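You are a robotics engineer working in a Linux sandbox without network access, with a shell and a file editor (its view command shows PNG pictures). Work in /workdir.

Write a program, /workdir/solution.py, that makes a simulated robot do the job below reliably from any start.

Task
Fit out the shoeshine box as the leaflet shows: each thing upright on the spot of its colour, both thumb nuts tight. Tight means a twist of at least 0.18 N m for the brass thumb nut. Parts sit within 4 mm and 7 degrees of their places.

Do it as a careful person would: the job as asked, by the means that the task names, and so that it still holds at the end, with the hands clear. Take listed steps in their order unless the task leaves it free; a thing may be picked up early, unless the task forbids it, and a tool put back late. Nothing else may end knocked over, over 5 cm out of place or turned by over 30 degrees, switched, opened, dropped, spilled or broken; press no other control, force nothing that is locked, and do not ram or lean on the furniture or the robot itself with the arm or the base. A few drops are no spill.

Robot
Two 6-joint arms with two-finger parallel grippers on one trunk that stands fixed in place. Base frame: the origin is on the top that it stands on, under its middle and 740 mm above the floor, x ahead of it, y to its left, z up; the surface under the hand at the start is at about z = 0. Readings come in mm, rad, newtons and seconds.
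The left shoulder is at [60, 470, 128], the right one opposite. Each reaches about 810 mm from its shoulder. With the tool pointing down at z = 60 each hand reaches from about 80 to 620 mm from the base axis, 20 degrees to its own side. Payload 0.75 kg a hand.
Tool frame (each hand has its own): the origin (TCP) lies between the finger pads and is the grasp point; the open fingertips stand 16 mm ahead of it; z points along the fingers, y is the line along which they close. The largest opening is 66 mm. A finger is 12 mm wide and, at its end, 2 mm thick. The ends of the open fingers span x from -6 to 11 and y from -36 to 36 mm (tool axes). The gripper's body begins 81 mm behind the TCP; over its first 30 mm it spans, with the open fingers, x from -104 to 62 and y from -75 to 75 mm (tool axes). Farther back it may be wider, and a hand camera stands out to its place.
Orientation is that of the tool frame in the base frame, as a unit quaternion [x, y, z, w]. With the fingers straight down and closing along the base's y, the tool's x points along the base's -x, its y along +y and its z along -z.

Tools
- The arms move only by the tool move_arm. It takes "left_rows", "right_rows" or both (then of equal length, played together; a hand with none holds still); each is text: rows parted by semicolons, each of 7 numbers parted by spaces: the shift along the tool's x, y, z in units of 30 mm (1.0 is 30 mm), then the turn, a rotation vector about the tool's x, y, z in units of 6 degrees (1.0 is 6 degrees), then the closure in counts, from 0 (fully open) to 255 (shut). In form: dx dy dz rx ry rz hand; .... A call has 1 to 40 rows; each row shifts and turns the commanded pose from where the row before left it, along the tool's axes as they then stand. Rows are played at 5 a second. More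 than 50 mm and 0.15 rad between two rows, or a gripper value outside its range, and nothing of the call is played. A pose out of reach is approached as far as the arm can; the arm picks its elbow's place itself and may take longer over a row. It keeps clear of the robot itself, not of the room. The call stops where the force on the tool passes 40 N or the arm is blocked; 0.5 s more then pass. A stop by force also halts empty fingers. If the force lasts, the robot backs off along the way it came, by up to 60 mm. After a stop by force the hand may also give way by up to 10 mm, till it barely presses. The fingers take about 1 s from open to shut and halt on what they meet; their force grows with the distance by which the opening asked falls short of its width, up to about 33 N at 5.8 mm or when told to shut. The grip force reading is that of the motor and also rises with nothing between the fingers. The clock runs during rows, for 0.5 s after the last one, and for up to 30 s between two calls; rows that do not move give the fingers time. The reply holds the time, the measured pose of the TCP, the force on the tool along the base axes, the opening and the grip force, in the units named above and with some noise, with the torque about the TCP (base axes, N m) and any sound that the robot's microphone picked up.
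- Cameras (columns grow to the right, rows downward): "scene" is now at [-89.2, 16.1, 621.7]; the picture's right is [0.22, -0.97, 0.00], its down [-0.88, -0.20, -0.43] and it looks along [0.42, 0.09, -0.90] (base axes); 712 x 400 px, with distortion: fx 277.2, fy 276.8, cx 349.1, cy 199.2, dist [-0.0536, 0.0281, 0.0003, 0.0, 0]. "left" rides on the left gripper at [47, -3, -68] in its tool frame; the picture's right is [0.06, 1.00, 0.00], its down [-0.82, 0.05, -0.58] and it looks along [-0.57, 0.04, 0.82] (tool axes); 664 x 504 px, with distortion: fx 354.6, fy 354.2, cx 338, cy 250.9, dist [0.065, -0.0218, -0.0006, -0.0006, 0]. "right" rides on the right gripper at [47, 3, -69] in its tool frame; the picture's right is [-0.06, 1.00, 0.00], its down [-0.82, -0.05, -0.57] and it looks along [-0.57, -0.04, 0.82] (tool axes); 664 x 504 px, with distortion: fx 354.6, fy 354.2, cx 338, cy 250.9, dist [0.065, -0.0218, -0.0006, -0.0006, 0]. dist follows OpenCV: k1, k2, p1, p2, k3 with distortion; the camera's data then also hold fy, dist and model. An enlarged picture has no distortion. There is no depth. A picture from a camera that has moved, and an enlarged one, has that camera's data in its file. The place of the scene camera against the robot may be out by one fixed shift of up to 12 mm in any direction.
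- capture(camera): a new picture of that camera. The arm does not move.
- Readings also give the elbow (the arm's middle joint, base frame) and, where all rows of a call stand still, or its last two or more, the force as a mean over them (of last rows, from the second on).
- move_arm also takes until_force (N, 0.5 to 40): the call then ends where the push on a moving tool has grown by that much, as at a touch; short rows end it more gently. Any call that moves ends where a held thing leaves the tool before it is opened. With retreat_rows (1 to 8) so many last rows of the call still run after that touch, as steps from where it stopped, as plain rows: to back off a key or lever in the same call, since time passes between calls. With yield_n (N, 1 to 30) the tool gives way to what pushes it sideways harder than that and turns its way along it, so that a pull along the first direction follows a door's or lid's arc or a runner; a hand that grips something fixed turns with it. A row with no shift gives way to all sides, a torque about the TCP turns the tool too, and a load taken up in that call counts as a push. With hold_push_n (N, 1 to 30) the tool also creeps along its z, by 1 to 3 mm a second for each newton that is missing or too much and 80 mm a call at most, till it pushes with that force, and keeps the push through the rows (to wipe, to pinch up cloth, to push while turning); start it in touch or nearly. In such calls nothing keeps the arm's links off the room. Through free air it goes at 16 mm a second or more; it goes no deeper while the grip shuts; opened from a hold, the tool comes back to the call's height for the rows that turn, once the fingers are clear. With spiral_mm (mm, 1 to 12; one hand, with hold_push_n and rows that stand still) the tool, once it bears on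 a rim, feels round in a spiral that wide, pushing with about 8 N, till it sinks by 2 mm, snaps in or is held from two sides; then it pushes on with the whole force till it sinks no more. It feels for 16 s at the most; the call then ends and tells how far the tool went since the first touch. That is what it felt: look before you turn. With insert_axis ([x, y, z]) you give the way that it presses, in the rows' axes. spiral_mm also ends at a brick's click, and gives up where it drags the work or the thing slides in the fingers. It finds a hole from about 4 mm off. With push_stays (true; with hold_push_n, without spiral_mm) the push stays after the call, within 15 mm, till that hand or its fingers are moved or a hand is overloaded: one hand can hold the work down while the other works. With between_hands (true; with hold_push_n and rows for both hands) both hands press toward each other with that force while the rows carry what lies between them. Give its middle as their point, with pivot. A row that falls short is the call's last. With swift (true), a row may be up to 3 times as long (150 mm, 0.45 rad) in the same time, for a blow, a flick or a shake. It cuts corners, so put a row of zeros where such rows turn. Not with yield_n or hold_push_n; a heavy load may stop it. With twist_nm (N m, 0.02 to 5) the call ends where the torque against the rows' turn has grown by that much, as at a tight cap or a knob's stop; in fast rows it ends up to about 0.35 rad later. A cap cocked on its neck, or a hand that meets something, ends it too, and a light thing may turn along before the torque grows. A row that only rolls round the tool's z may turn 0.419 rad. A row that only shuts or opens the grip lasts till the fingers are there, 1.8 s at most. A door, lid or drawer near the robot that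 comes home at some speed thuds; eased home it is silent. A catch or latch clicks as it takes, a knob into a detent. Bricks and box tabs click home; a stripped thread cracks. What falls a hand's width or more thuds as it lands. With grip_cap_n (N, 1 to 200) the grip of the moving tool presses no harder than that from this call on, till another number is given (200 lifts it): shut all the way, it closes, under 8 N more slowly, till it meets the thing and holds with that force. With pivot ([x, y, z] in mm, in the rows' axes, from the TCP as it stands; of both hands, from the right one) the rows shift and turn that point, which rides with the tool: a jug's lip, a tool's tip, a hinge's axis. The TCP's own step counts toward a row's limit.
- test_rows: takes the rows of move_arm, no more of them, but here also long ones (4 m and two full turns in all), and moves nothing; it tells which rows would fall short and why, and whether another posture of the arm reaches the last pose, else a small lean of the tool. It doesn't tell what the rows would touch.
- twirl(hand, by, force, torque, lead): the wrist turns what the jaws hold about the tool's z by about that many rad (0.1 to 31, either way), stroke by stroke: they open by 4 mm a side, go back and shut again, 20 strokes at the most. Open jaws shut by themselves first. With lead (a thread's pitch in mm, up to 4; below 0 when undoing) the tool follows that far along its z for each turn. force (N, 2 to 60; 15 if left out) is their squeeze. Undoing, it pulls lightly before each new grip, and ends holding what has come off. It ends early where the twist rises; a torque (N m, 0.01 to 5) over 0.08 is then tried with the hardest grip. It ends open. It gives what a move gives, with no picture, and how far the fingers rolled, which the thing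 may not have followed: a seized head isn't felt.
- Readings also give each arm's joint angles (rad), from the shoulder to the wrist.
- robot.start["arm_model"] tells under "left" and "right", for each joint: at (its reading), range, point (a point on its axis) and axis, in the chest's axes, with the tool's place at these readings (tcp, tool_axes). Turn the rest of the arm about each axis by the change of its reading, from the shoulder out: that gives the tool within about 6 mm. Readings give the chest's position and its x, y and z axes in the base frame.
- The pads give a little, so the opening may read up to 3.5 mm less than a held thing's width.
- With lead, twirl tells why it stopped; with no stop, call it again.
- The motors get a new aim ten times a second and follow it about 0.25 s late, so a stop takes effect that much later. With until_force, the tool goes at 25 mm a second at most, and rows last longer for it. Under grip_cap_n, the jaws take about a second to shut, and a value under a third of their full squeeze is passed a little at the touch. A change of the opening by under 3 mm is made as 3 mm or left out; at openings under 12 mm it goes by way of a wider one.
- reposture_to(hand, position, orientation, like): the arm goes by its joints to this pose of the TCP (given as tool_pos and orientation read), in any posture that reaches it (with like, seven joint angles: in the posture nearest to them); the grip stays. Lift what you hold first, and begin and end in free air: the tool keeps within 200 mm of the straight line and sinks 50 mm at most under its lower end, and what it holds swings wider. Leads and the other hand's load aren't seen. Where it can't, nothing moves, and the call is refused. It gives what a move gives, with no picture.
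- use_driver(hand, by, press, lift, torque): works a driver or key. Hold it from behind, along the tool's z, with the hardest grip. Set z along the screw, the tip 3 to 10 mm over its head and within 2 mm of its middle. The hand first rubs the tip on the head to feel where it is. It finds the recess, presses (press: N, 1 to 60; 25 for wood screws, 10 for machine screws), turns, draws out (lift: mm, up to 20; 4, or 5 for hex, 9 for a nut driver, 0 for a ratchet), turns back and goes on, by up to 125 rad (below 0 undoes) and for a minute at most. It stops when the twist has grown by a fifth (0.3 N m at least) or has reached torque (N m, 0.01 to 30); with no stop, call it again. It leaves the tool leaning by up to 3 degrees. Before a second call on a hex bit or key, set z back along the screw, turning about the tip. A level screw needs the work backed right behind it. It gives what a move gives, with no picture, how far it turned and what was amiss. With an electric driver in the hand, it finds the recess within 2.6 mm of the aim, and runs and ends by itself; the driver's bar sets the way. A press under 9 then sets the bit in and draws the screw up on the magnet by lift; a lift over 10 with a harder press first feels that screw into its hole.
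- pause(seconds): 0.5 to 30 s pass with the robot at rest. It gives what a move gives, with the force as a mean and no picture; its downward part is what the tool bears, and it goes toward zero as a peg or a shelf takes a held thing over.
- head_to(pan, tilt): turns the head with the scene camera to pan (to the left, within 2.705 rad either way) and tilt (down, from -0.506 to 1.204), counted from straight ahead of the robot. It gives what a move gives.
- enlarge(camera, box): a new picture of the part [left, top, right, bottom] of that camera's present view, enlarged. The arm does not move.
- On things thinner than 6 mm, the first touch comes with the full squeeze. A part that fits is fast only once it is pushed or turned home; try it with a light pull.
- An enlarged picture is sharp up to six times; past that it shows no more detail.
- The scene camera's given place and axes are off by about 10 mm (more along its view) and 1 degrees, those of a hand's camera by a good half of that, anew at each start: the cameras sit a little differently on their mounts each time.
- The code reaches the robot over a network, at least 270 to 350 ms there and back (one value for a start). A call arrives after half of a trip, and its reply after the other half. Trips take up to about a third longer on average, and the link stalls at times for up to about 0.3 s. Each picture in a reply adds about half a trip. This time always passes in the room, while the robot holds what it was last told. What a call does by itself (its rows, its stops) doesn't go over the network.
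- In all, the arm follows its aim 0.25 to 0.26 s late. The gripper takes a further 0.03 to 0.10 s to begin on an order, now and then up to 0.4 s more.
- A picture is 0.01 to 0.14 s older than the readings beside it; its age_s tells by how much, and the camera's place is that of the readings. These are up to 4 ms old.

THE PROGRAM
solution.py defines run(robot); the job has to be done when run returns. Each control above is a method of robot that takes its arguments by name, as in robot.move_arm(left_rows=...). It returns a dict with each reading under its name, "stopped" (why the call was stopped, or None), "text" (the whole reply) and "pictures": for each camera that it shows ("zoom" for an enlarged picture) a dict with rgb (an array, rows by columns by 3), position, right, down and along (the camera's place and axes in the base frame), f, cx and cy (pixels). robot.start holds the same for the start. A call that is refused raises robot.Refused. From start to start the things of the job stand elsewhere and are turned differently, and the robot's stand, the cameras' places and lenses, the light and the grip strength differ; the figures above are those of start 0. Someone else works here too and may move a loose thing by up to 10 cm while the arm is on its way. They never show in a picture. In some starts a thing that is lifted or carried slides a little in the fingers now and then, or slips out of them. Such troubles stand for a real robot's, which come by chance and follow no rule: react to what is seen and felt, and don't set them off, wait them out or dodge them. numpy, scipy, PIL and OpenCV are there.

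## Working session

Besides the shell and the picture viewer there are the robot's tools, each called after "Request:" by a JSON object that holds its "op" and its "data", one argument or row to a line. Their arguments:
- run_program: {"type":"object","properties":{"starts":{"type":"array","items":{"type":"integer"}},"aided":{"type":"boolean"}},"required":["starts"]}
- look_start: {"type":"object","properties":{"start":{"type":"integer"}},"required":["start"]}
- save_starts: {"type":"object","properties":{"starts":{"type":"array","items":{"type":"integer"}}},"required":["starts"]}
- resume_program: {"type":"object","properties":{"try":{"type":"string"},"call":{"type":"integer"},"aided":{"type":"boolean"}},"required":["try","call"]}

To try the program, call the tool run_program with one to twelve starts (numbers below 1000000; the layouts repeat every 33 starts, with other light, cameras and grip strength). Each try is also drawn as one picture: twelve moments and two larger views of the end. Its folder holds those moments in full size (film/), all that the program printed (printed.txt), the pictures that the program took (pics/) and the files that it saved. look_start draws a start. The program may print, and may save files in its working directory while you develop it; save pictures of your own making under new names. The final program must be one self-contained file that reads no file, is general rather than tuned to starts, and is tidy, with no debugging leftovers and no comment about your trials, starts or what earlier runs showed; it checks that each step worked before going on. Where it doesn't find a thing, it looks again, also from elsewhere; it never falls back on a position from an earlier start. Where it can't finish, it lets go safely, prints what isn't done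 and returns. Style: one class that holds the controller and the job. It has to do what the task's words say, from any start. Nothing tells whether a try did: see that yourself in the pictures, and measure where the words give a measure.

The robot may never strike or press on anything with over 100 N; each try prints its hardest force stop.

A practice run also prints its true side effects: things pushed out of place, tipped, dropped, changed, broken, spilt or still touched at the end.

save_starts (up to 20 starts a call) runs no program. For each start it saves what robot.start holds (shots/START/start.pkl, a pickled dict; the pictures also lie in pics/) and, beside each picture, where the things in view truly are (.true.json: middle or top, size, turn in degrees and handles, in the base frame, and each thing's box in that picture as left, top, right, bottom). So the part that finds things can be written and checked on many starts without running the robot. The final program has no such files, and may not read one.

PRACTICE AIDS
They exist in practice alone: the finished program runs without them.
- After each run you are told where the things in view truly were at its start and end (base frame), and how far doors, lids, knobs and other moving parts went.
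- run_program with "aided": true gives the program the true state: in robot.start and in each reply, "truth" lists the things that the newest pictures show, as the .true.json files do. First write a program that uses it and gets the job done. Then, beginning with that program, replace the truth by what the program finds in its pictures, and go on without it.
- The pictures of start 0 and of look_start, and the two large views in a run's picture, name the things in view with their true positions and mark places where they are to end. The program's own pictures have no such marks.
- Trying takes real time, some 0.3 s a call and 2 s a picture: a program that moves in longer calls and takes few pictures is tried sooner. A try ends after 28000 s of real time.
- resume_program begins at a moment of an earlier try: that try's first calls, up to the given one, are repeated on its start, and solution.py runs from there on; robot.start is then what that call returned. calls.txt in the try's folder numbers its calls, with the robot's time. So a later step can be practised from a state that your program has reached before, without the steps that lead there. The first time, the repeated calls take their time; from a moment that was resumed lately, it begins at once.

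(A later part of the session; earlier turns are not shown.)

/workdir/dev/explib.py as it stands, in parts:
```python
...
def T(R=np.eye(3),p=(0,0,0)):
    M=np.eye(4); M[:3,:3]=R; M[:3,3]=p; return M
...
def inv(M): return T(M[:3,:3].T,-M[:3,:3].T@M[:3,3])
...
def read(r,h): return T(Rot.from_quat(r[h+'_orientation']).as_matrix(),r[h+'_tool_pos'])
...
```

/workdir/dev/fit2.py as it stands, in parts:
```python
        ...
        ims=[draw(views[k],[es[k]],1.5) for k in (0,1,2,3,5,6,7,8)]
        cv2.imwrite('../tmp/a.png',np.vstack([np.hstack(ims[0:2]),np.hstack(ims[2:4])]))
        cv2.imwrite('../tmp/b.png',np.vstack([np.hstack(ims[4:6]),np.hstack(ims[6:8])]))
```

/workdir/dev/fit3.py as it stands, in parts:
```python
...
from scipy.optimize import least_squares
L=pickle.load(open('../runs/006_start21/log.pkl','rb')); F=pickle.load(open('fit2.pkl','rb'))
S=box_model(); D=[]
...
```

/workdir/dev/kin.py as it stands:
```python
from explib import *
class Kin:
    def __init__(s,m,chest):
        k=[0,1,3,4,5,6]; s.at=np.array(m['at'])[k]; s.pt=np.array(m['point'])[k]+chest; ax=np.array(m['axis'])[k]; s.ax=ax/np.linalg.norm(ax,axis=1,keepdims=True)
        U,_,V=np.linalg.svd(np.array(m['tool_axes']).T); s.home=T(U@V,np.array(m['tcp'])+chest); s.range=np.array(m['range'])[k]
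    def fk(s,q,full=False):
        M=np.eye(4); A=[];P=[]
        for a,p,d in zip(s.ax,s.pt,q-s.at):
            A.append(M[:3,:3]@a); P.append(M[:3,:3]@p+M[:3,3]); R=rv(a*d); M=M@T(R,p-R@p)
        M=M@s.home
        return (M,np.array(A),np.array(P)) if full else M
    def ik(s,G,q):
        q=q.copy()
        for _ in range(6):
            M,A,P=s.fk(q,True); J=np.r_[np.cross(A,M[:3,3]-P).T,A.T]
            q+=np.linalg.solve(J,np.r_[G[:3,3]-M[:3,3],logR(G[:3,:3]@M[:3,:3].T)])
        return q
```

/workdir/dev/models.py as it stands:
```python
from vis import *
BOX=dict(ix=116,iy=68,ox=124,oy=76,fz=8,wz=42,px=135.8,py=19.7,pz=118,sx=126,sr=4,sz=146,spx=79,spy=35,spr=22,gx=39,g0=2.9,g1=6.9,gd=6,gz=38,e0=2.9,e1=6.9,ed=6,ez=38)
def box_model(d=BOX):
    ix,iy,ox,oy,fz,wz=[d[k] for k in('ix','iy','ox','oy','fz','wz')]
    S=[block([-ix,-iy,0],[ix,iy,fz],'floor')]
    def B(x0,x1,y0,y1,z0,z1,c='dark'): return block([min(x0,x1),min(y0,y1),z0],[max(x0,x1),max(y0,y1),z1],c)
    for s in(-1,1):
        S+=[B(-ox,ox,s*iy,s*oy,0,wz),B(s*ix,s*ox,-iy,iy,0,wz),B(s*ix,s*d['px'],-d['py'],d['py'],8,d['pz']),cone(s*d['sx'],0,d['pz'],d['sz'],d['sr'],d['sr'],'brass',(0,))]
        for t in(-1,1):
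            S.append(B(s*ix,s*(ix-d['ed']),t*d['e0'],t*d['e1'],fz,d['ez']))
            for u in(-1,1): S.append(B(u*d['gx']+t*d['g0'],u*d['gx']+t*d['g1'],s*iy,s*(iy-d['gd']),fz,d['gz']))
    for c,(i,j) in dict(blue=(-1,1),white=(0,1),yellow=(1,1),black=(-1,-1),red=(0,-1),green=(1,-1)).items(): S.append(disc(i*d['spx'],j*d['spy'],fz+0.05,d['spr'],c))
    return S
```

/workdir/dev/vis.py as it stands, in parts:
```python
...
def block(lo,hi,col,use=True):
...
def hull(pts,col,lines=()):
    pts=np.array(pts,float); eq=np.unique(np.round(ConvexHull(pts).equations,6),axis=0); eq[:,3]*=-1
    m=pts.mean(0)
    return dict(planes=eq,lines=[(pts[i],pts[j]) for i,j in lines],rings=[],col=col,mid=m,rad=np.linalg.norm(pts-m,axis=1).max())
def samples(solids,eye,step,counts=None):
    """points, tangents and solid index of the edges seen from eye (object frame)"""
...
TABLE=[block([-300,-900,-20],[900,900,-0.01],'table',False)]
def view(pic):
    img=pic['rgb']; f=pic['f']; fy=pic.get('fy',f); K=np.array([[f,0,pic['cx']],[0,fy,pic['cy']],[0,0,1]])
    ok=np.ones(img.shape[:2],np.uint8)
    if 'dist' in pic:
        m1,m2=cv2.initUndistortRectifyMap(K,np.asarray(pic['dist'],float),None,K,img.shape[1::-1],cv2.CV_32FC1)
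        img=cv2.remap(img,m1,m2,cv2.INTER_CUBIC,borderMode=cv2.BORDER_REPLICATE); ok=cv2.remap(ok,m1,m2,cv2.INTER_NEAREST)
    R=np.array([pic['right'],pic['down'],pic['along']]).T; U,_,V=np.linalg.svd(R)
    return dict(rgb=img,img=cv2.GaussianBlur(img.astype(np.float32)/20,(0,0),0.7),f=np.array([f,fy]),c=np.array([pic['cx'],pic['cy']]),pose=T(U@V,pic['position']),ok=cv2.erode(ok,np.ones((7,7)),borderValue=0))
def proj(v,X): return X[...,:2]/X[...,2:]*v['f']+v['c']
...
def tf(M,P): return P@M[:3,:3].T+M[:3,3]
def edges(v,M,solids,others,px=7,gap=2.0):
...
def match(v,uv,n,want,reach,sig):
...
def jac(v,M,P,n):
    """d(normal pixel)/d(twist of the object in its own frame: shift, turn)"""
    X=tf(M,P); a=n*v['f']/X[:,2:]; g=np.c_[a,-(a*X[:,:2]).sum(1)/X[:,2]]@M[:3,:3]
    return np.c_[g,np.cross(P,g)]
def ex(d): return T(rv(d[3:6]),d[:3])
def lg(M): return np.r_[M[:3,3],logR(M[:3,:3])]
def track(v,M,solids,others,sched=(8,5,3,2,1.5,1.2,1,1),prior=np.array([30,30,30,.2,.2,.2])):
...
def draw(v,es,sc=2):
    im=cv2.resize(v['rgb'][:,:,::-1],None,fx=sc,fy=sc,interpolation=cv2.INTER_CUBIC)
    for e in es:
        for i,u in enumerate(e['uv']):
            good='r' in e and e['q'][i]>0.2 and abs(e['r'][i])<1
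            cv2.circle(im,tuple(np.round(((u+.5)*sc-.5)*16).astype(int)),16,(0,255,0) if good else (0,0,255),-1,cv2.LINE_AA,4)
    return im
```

View /workdir/tmp/a.png

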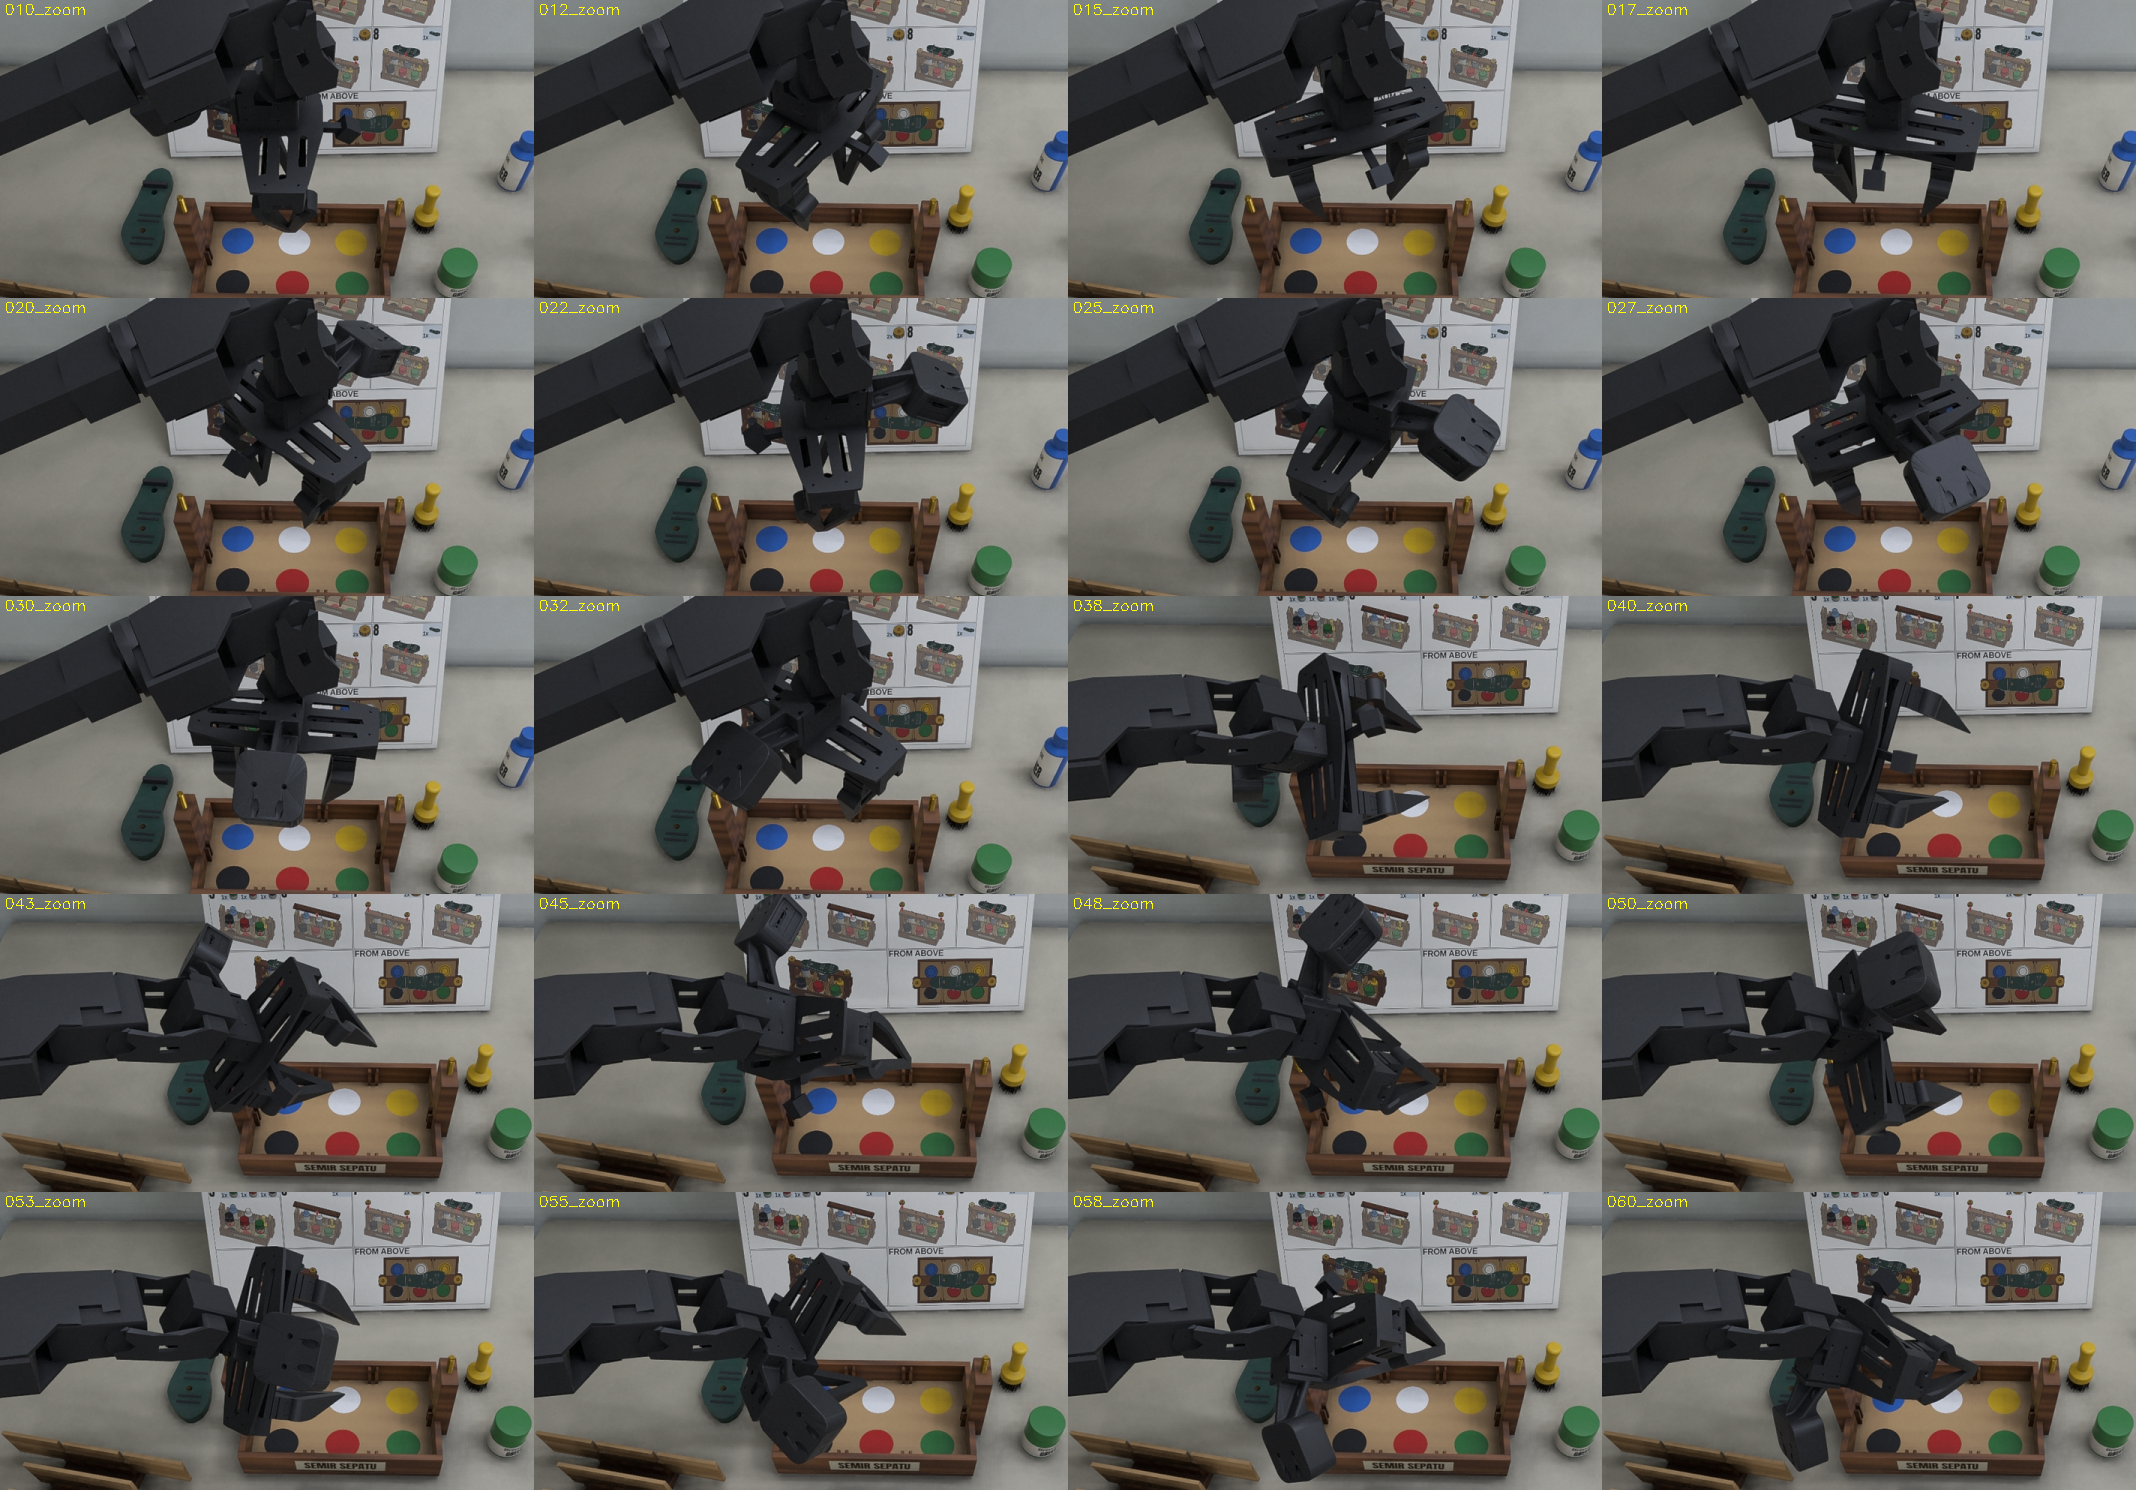

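View /workdir/tmp/b.png

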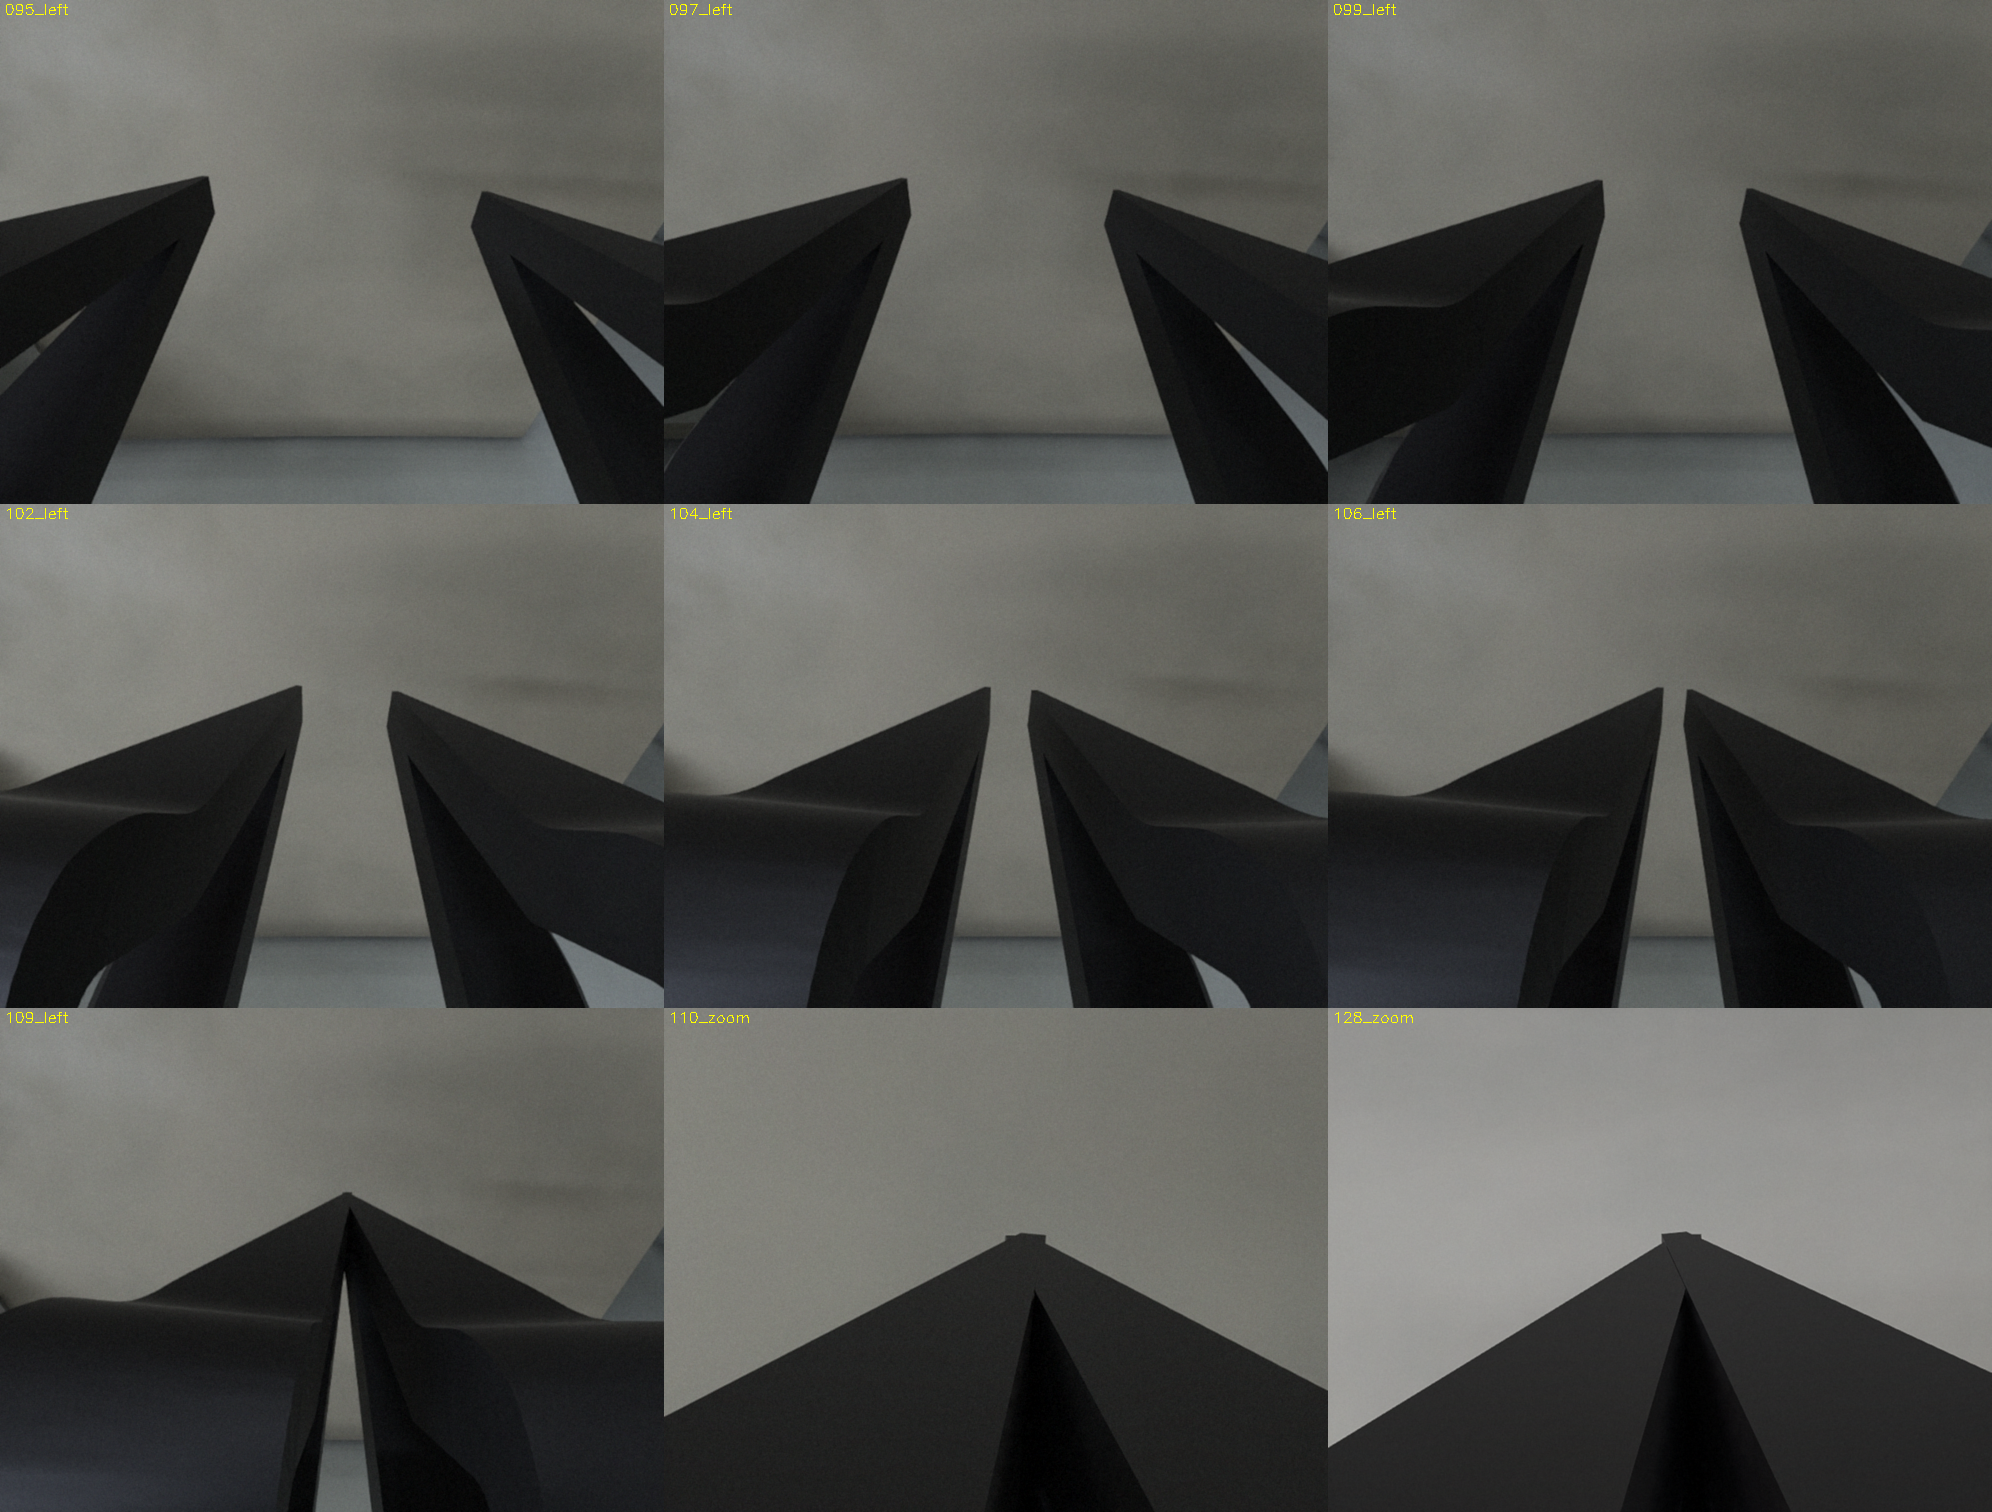

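```bash
cd /workdir/dev; cat > cal21.py <<'E'
import pickle
from models import *
from kin import *
from scipy.optimize import least_squares
SC=np.array([1,1,1,.01,.01,.01])
def true_tool(K,q,p):
    M,A,P=K.fk(q,True); g=np.array([0,0,-1.]); mom=lambda j,c:A[j]@np.cross(c-P[j],g)/300
    dq=p[:6].copy(); dq[1]+=p[6]*mom(1,P[4])+p[7]*mom(1,P[2]); dq[2]+=p[8]*mom(2,P[4]); dq[3]+=p[9]*mom(3,M[:3,3]); dq[4]+=p[9]*mom(4,M[:3,3])
    o=T(p=K.pt[1]); return o@ex(p[16:22]*SC)@inv(o)@K.fk(q+dq*.01)
def calib():
    D,am,W=pickle.load(open('fit3.pkl','rb')); out={}
    for h in('left','right'):
        K=Kin(am[h],np.array([0,0,128.])); d=[x for x in D if x['cam']==h]
        mount=ex(np.median([lg(inv(read(x['state'],h))@x['pose']) for x in d],0))
        Q=[K.ik(x['pose']@inv(mount),np.array(x['state'][h+'_joint angles'])[[0,1,3,4,5,6]]) for x in d]
        def errs(p): return np.array([lg(inv(x['M'])@inv(true_tool(K,q,p)@ex(p[10:16]*SC)@mount)@W) for x,q in zip(d,Q)])
        def res(p): return np.r_[(errs(p)*[1,1,1,200,200,200]).ravel()/0.2,p/np.r_[[3]*6,[1]*4,4,4,4,1,1,.01,2,2,2,1,1,1]]
        r=least_squares(res,np.zeros(22),loss='soft_l1'); E=errs(r.x); print(h,E[:,:3].std(0),np.degrees(E[:,3:].std(0)),r.x)
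        out[h]=dict(K=K,p=r.x,mount=ex(r.x[10:16]*SC)@mount,nom=mount)
    return out,W
if __name__=='__main__': pickle.dump(calib(),open('cal21.pkl','wb'))
E
python3 cal21.py
cat > carve.py <<'E'
from cal21 import *
C,W=pickle.load(open('cal21.pkl','rb')); L=pickle.load(open('../runs/007_start21/log.pkl','rb'))['log']
F=pickle.load(open('fit2.pkl','rb')); v=view(L[1]['pic']); M,e=track(v,F[0]['M'],box_model(),lambda M:[(M,TABLE)]); cam=W@inv(M); print(cam[:3,3]-v['pose'][:3,3])
c=C['left']; xs=np.arange(-130,90,1.5); ys=np.arange(-95,95,1.5); zs=np.arange(-230,30,1.5)
G=np.stack(np.meshgrid(xs,ys,zs,indexing='ij'),-1).reshape(-1,3).astype(np.float32)
miss=np.zeros(len(G),np.uint8)
for l in L:
    if l['tag']!='grip' or l['state']['left_opening']<50: continue
    v=view(l['pic']); q=c['K'].ik(read(l['state'],'left'),np.array(l['state']['left_joint angles'])[[0,1,3,4,5,6]])
    M=inv(cam)@true_tool(c['K'],q,c['p']); rgb=v['rgb'].astype(int)
    m=((rgb.max(2)<98)&(rgb[...,2]>=rgb[...,0]-4)&(rgb[...,1]-rgb[...,0]<9)&(rgb[...,2]-rgb[...,0]<22)).astype(np.uint8); m=cv2.dilate(cv2.morphologyEx(m,cv2.MORPH_CLOSE,np.ones((5,5))),np.ones((2,2)))
    u=np.round(proj(v,tf(M,G))).astype(int); ok=(u[:,0]>=0)&(u[:,0]<m.shape[1])&(u[:,1]>=0)&(u[:,1]<m.shape[0])
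    miss[ok]+=1-m[u[ok,1],u[ok,0]]
V=(miss<1).reshape(len(xs),len(ys),len(zs)); np.savez('carve.npz',V=V,xs=xs,ys=ys,zs=zs)
def show(a,u,w,un,wn):
    im=cv2.resize(np.where(a.T>0,np.clip(170-a.T*3,0,255),255).astype(np.uint8),None,fx=6,fy=6,interpolation=cv2.INTER_NEAREST); im=cv2.cvtColor(im,cv2.COLOR_GRAY2BGR)
    for t in range(-220,100,20):
        if u[0]<t<u[-1]: x=int((t-u[0])*4+3); cv2.line(im,(x,0),(x,2000),(255,150,150),1); cv2.putText(im,un+str(t),(x,12),0,.45,(0,0,255))
        if w[0]<t<w[-1]: x=int((t-w[0])*4+3); cv2.line(im,(0,x),(2000,x),(255,150,150),1); cv2.putText(im,wn+str(t),(0,x),0,.45,(0,0,255))
    return im
cv2.imwrite('../tmp/a.png',np.hstack([show(V.sum(1),xs,zs,'x','z'),show(V.sum(0),ys,zs,'y','z')]))
for z in list(range(21,-130,-6)):
    k=np.argmin(abs(zs-z)); a=V[:,:,k]
    n,lab,st,_=cv2.connectedComponentsWithStats(a.astype(np.uint8))
    print(zs[k],['x %.0f..%.0f y %.0f..%.0f'%(xs[s[1]],xs[s[1]+s[3]-1],ys[s[0]],ys[s[0]+s[2]-1]) for s in st[1:]])
E
python3 carve.py
```

```text
left [0.16 0.19 0.22] [0.08 0.06 0.05] [ 1.14  1.07 -0.53 -4.   -0.12  2.61  0.4  -0.51  0.22 -0.16 -2.43 -1.66  4.41 -0.64  0.36 -0.   -0.9  -0.51 -4.17 -0.05 -1.16 -0.12]
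right [0.17 0.18 0.18] [0.05 0.04 0.04] [ 1.26  0.33  0.3  -4.59 -0.64 -0.59  0.18 -0.12 -0.1  -0.03 -1.33 -2.29  2.78 -1.01 -0.56 -0.   -0.63  2.63 -3.1  -0.29 -0.64  0.13]
[  8.07   6.65 -19.23]
20.5 []
14.5 []
8.5 []
2.5 ['x 5..6 y 37..37']
-3.5 ['x -1..-1 y -41..-41', 'x 0..11 y 37..43', 'x 5..10 y -40..-38']
-9.5 ['x -6..-6 y -42..-42', 'x -2..0 y 37..44', 'x 5..12 y -44..-36', 'x 5..12 y 37..44']
-15.5 ['x -8..-8 y -44..-44', 'x -6..-2 y 37..48', 'x 5..14 y -47..-38', 'x 6..14 y 37..48']
-21.5 ['x -13..-13 y -46..-46', 'x -10..-6 y 37..50', 'x -7..-7 y -48..-44', 'x -7..-7 y -41..-38', 'x 5..5 y -52..-52', 'x 6..16 y -50..-38', 'x 6..16 y 38..50']
-27.5 ['x -18..-18 y -47..-47', 'x -13..-8 y -53..-38', 'x -13..-8 y 37..54', 'x -2..0 y -53..-50', 'x 2..2 y 52..52', 'x 8..18 y -53..-40', 'x 8..17 y 38..54']
-33.5 ['x -18..-10 y 37..55', 'x -16..-10 y -54..-38', 'x -2..-1 y 52..55', 'x -1..-1 y -53..-53', 'x 8..22 y -56..-40', 'x 10..20 y 38..55']
-39.5 ['x -20..24 y -59..-38', 'x -20..-12 y 38..58', 'x -7..0 y 38..42', 'x -1..0 y 56..56', 'x 8..23 y 38..56']
-45.5 ['x -24..8 y -58..-38', 'x -24..6 y 38..60', 'x 10..26 y 38..58', 'x 11..26 y -59..-41']
-51.5 ['x -26..26 y -59..-38', 'x -25..28 y 38..60', 'x 5..6 y 38..38', 'x 10..10 y 38..38']
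-57.5 ['x -28..26 y -62..-36', 'x -26..28 y 38..61', 'x -1..0 y -32..-32']
-63.5 ['x -26..26 y -64..70', 'x -2..-2 y -70..-68']
-69.5 ['x -26..24 y -72..73', 'x -12..-12 y 22..24', 'x 12..12 y -71..-71']
-75.5 ['x -34..-34 y 1..2', 'x -30..23 y -74..74', 'x -28..-26 y -2..1', 'x 22..24 y -4..-4', 'x 44..54 y -11..4']
-81.5 ['x -37..59 y -74..74', 'x -1..-1 y -34..-30']
-87.5 ['x -38..56 y -76..78', 'x -22..-22 y 34..34', 'x 23..23 y 28..30']
-93.5 ['x -102..-92 y -14..14', 'x -38..30 y -76..76', 'x 14..14 y -28..-26']
-99.5 ['x -104..-79 y -22..24', 'x -76..-76 y 7..7', 'x -38..29 y -72..72', 'x -7..-7 y -54..-54', 'x 16..16 y -38..-38', 'x 16..16 y -32..-32']
-105.5 ['x -108..-67 y -23..24', 'x -42..26 y -59..64', 'x -12..-12 y -59..-59', 'x 2..5 y -62..-46']
-111.5 ['x -112..22 y -40..31', 'x -2..-2 y -54..-54', 'x -2..-2 y -52..-52', 'x -2..-2 y -48..-46', 'x -2..-2 y -42..-42', 'x -2..0 y 38..40', 'x -2..-1 y 44..46', 'x -2..-2 y 49..52', 'x -2..-2 y 55..55', 'x 11..18 y -18..-14']
-117.5 ['x -114..26 y -30..32', 'x -36..-31 y 20..24', 'x 11..12 y -20..-18', 'x 29..29 y -36..-35']
-123.5 ['x -103..24 y -28..28', 'x -36..-28 y 25..28', 'x -24..-22 y 43..43', 'x -22..-20 y 37..38', 'x 11..11 y 18..18']
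-129.5 ['x -92..22 y -26..28', 'x -48..-46 y -20..-20', 'x -34..-34 y 30..31', 'x -22..-22 y 24..24', 'x -10..-8 y -35..-32', 'x -8..-7 y 34..34', 'x 5..5 y 25..25', 'x 23..24 y 1..4', 'x 28..30 y -22..-20', 'x 30..30 y -24..-24', 'x 29..29 y 16..20', 'x 34..34 y -24..-24']
```

View /workdir/tmp/a.png

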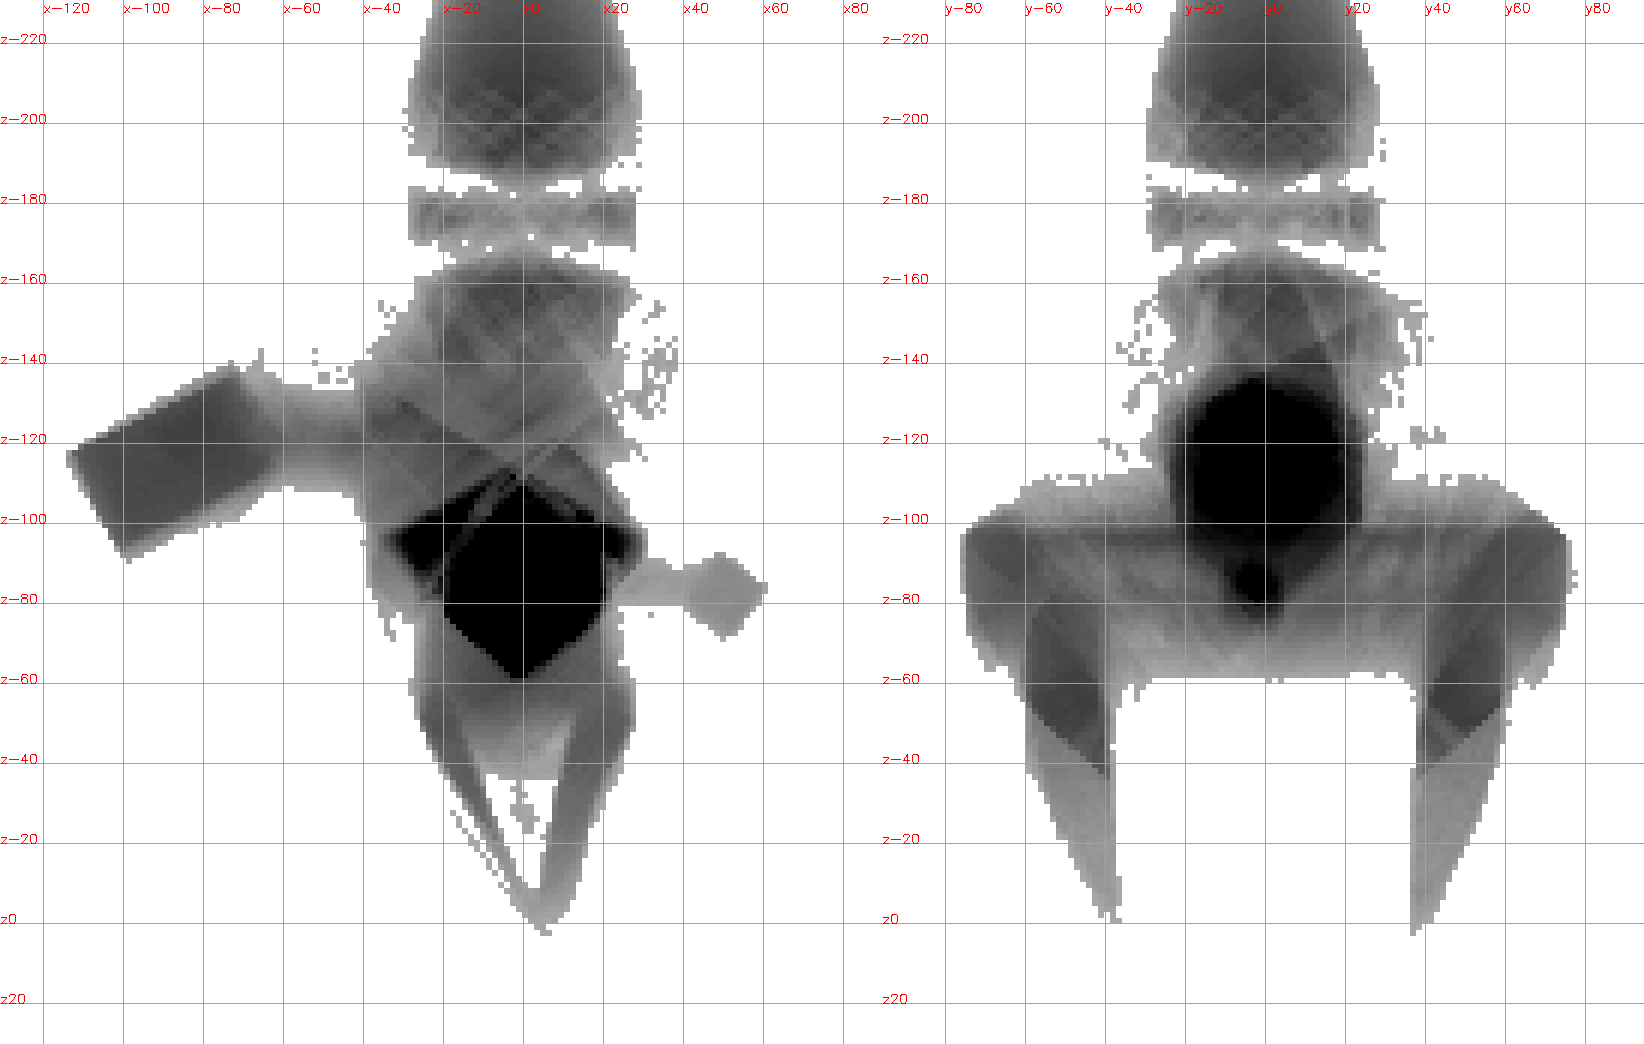

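```bash
cd /workdir/dev; cat >> models.py <<'E'
FING=dict(xa=-1.,xb=11.,yi=0.,yo=1.5,zt=16.,xA=-19.,xB=21.,yI=3.,yO=23.,zb=-33.)
def finger_model(d,opening):
    S=[]
    for s in(-1,1):
        h=opening/2; k=(d['zt']+62)/(d['zt']-d['zb']); lerp=lambda a,b:a+(b-a)*k
        tip=[[d['xa'],s*(h+d['yi']),d['zt']],[d['xb'],s*(h+d['yi']),d['zt']],[d['xb'],s*(h+d['yo']),d['zt']],[d['xa'],s*(h+d['yo']),d['zt']]]
        base=[[d['xA'],s*(h+d['yI']),d['zb']],[d['xB'],s*(h+d['yI']),d['zb']],[d['xB'],s*(h+d['yO']),d['zb']],[d['xA'],s*(h+d['yO']),d['zb']]]
        pts=np.array(tip+base); ext=pts[:4]+(pts[4:]-pts[:4])*k
        so=hull(np.r_[pts[:4],ext],'finger'); so['lines']=[(pts[0],pts[1]),(pts[1],pts[2]),(pts[0],pts[4]),(pts[2],pts[2]+(pts[6]-pts[2])*.8)]
        S.append(so)
    return S
E
cat > fitf.py <<'E'
from cal21 import *
C,W=pickle.load(open('cal21.pkl','rb')); L=pickle.load(open('../runs/007_start21/log.pkl','rb'))['log']
V=[(l['cam'],view(l['pic']),l['state'][l['cam']+'_opening']) for l in L if l['tag']=='finger' and l['state'][l['cam']+'_opening']>3]
d=dict(FING); Ms={h:inv(C[h]['mount']) for h in C}; M0=dict(Ms); free=[k for k in d if k not in('zb',)]
BG=[block([-500,-500,300],[500,500,310],'table',False)]
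for sig in (30,20,15,10,6,4,2,1,1,1):
    n=len(free); H=np.diag(np.r_[[1/10**2]*n,[1/.3**2]*3,[1/.002**2]*3,[1/.3**2]*3,[1/.002**2]*3]); b=np.zeros(n+12); es=[]
    for i,h in enumerate(('left','right')): b[n+6*i:n+6*i+6]=H[n+6*i:n+6*i+6,n+6*i:n+6*i+6]@lg(inv(Ms[h])@M0[h])
    for h,v,o in V:
        e=edges(v,Ms[h],finger_model(d,o),[(np.eye(4),BG)]); r,q=match(v,e['uv'],e['n'],e['want'],int(2*sig+1),sig); J=jac(v,Ms[h],e['P'],e['n'])
        Jd=np.array([((samples(finger_model({**d,k:d[k]+.01},o),e['eye'],e['step'],e['C'])[0][e['idx']]-e['P'])/0.01*J[:,:3]).sum(1) for k in free]).T
        A=np.c_[Jd,J*(h=='left'),J*(h=='right')]; w=q/(1+(r/sig)**2); H+=(A.T*w)@A; b+=(A.T*w)@r; e.update(r=r,q=q); es.append(e)
    x=np.linalg.solve(H,b)
    for k,y in zip(free,x): d[k]+=y
    for i,h in enumerate(('left','right')): Ms[h]=Ms[h]@ex(x[n+6*i:n+6*i+6])
    print(sig,np.median(abs(np.concatenate([e['r'] for e in es]))))
print({k:round(float(x),2) for k,x in d.items()})
for h in C: print(h,lg(inv(Ms[h])@inv(C[h]['nom']))/SC,C[h]['p'][10:16])
ims=[draw(V[k][1],[es[k]],1.5) for k in (0,4,6,9)]
cv2.imwrite('../tmp/a.png',np.vstack([np.hstack(ims[0:2]),np.hstack(ims[2:4])]))
E
python3 fitf.py
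```

```text
30 7.988985477015376
20 0.25145474076271057
15 0.16017237305641174
10 0.15916427224874496
6 0.15597368776798248
4 0.15535199642181396
2 0.15596124529838562
1 0.15556993335485458
1 0.15395641326904297
1 0.15395641326904297
{'xa': -1.35, 'xb': 8.61, 'yi': -0.09, 'yo': 1.49, 'zt': 15.81, 'xA': -19.05, 'xB': 18.25, 'yI': 4.88, 'yO': 23.48, 'zb': -33.0}
left [-2.28 -1.46  4.48 -0.84  0.38 -0.04] [-2.43 -1.66  4.41 -0.64  0.36 -0.  ]
right [-1.48 -2.21  2.7  -0.83 -0.59 -0.15] [-1.33 -2.29  2.78 -1.01 -0.56 -0.  ]
```

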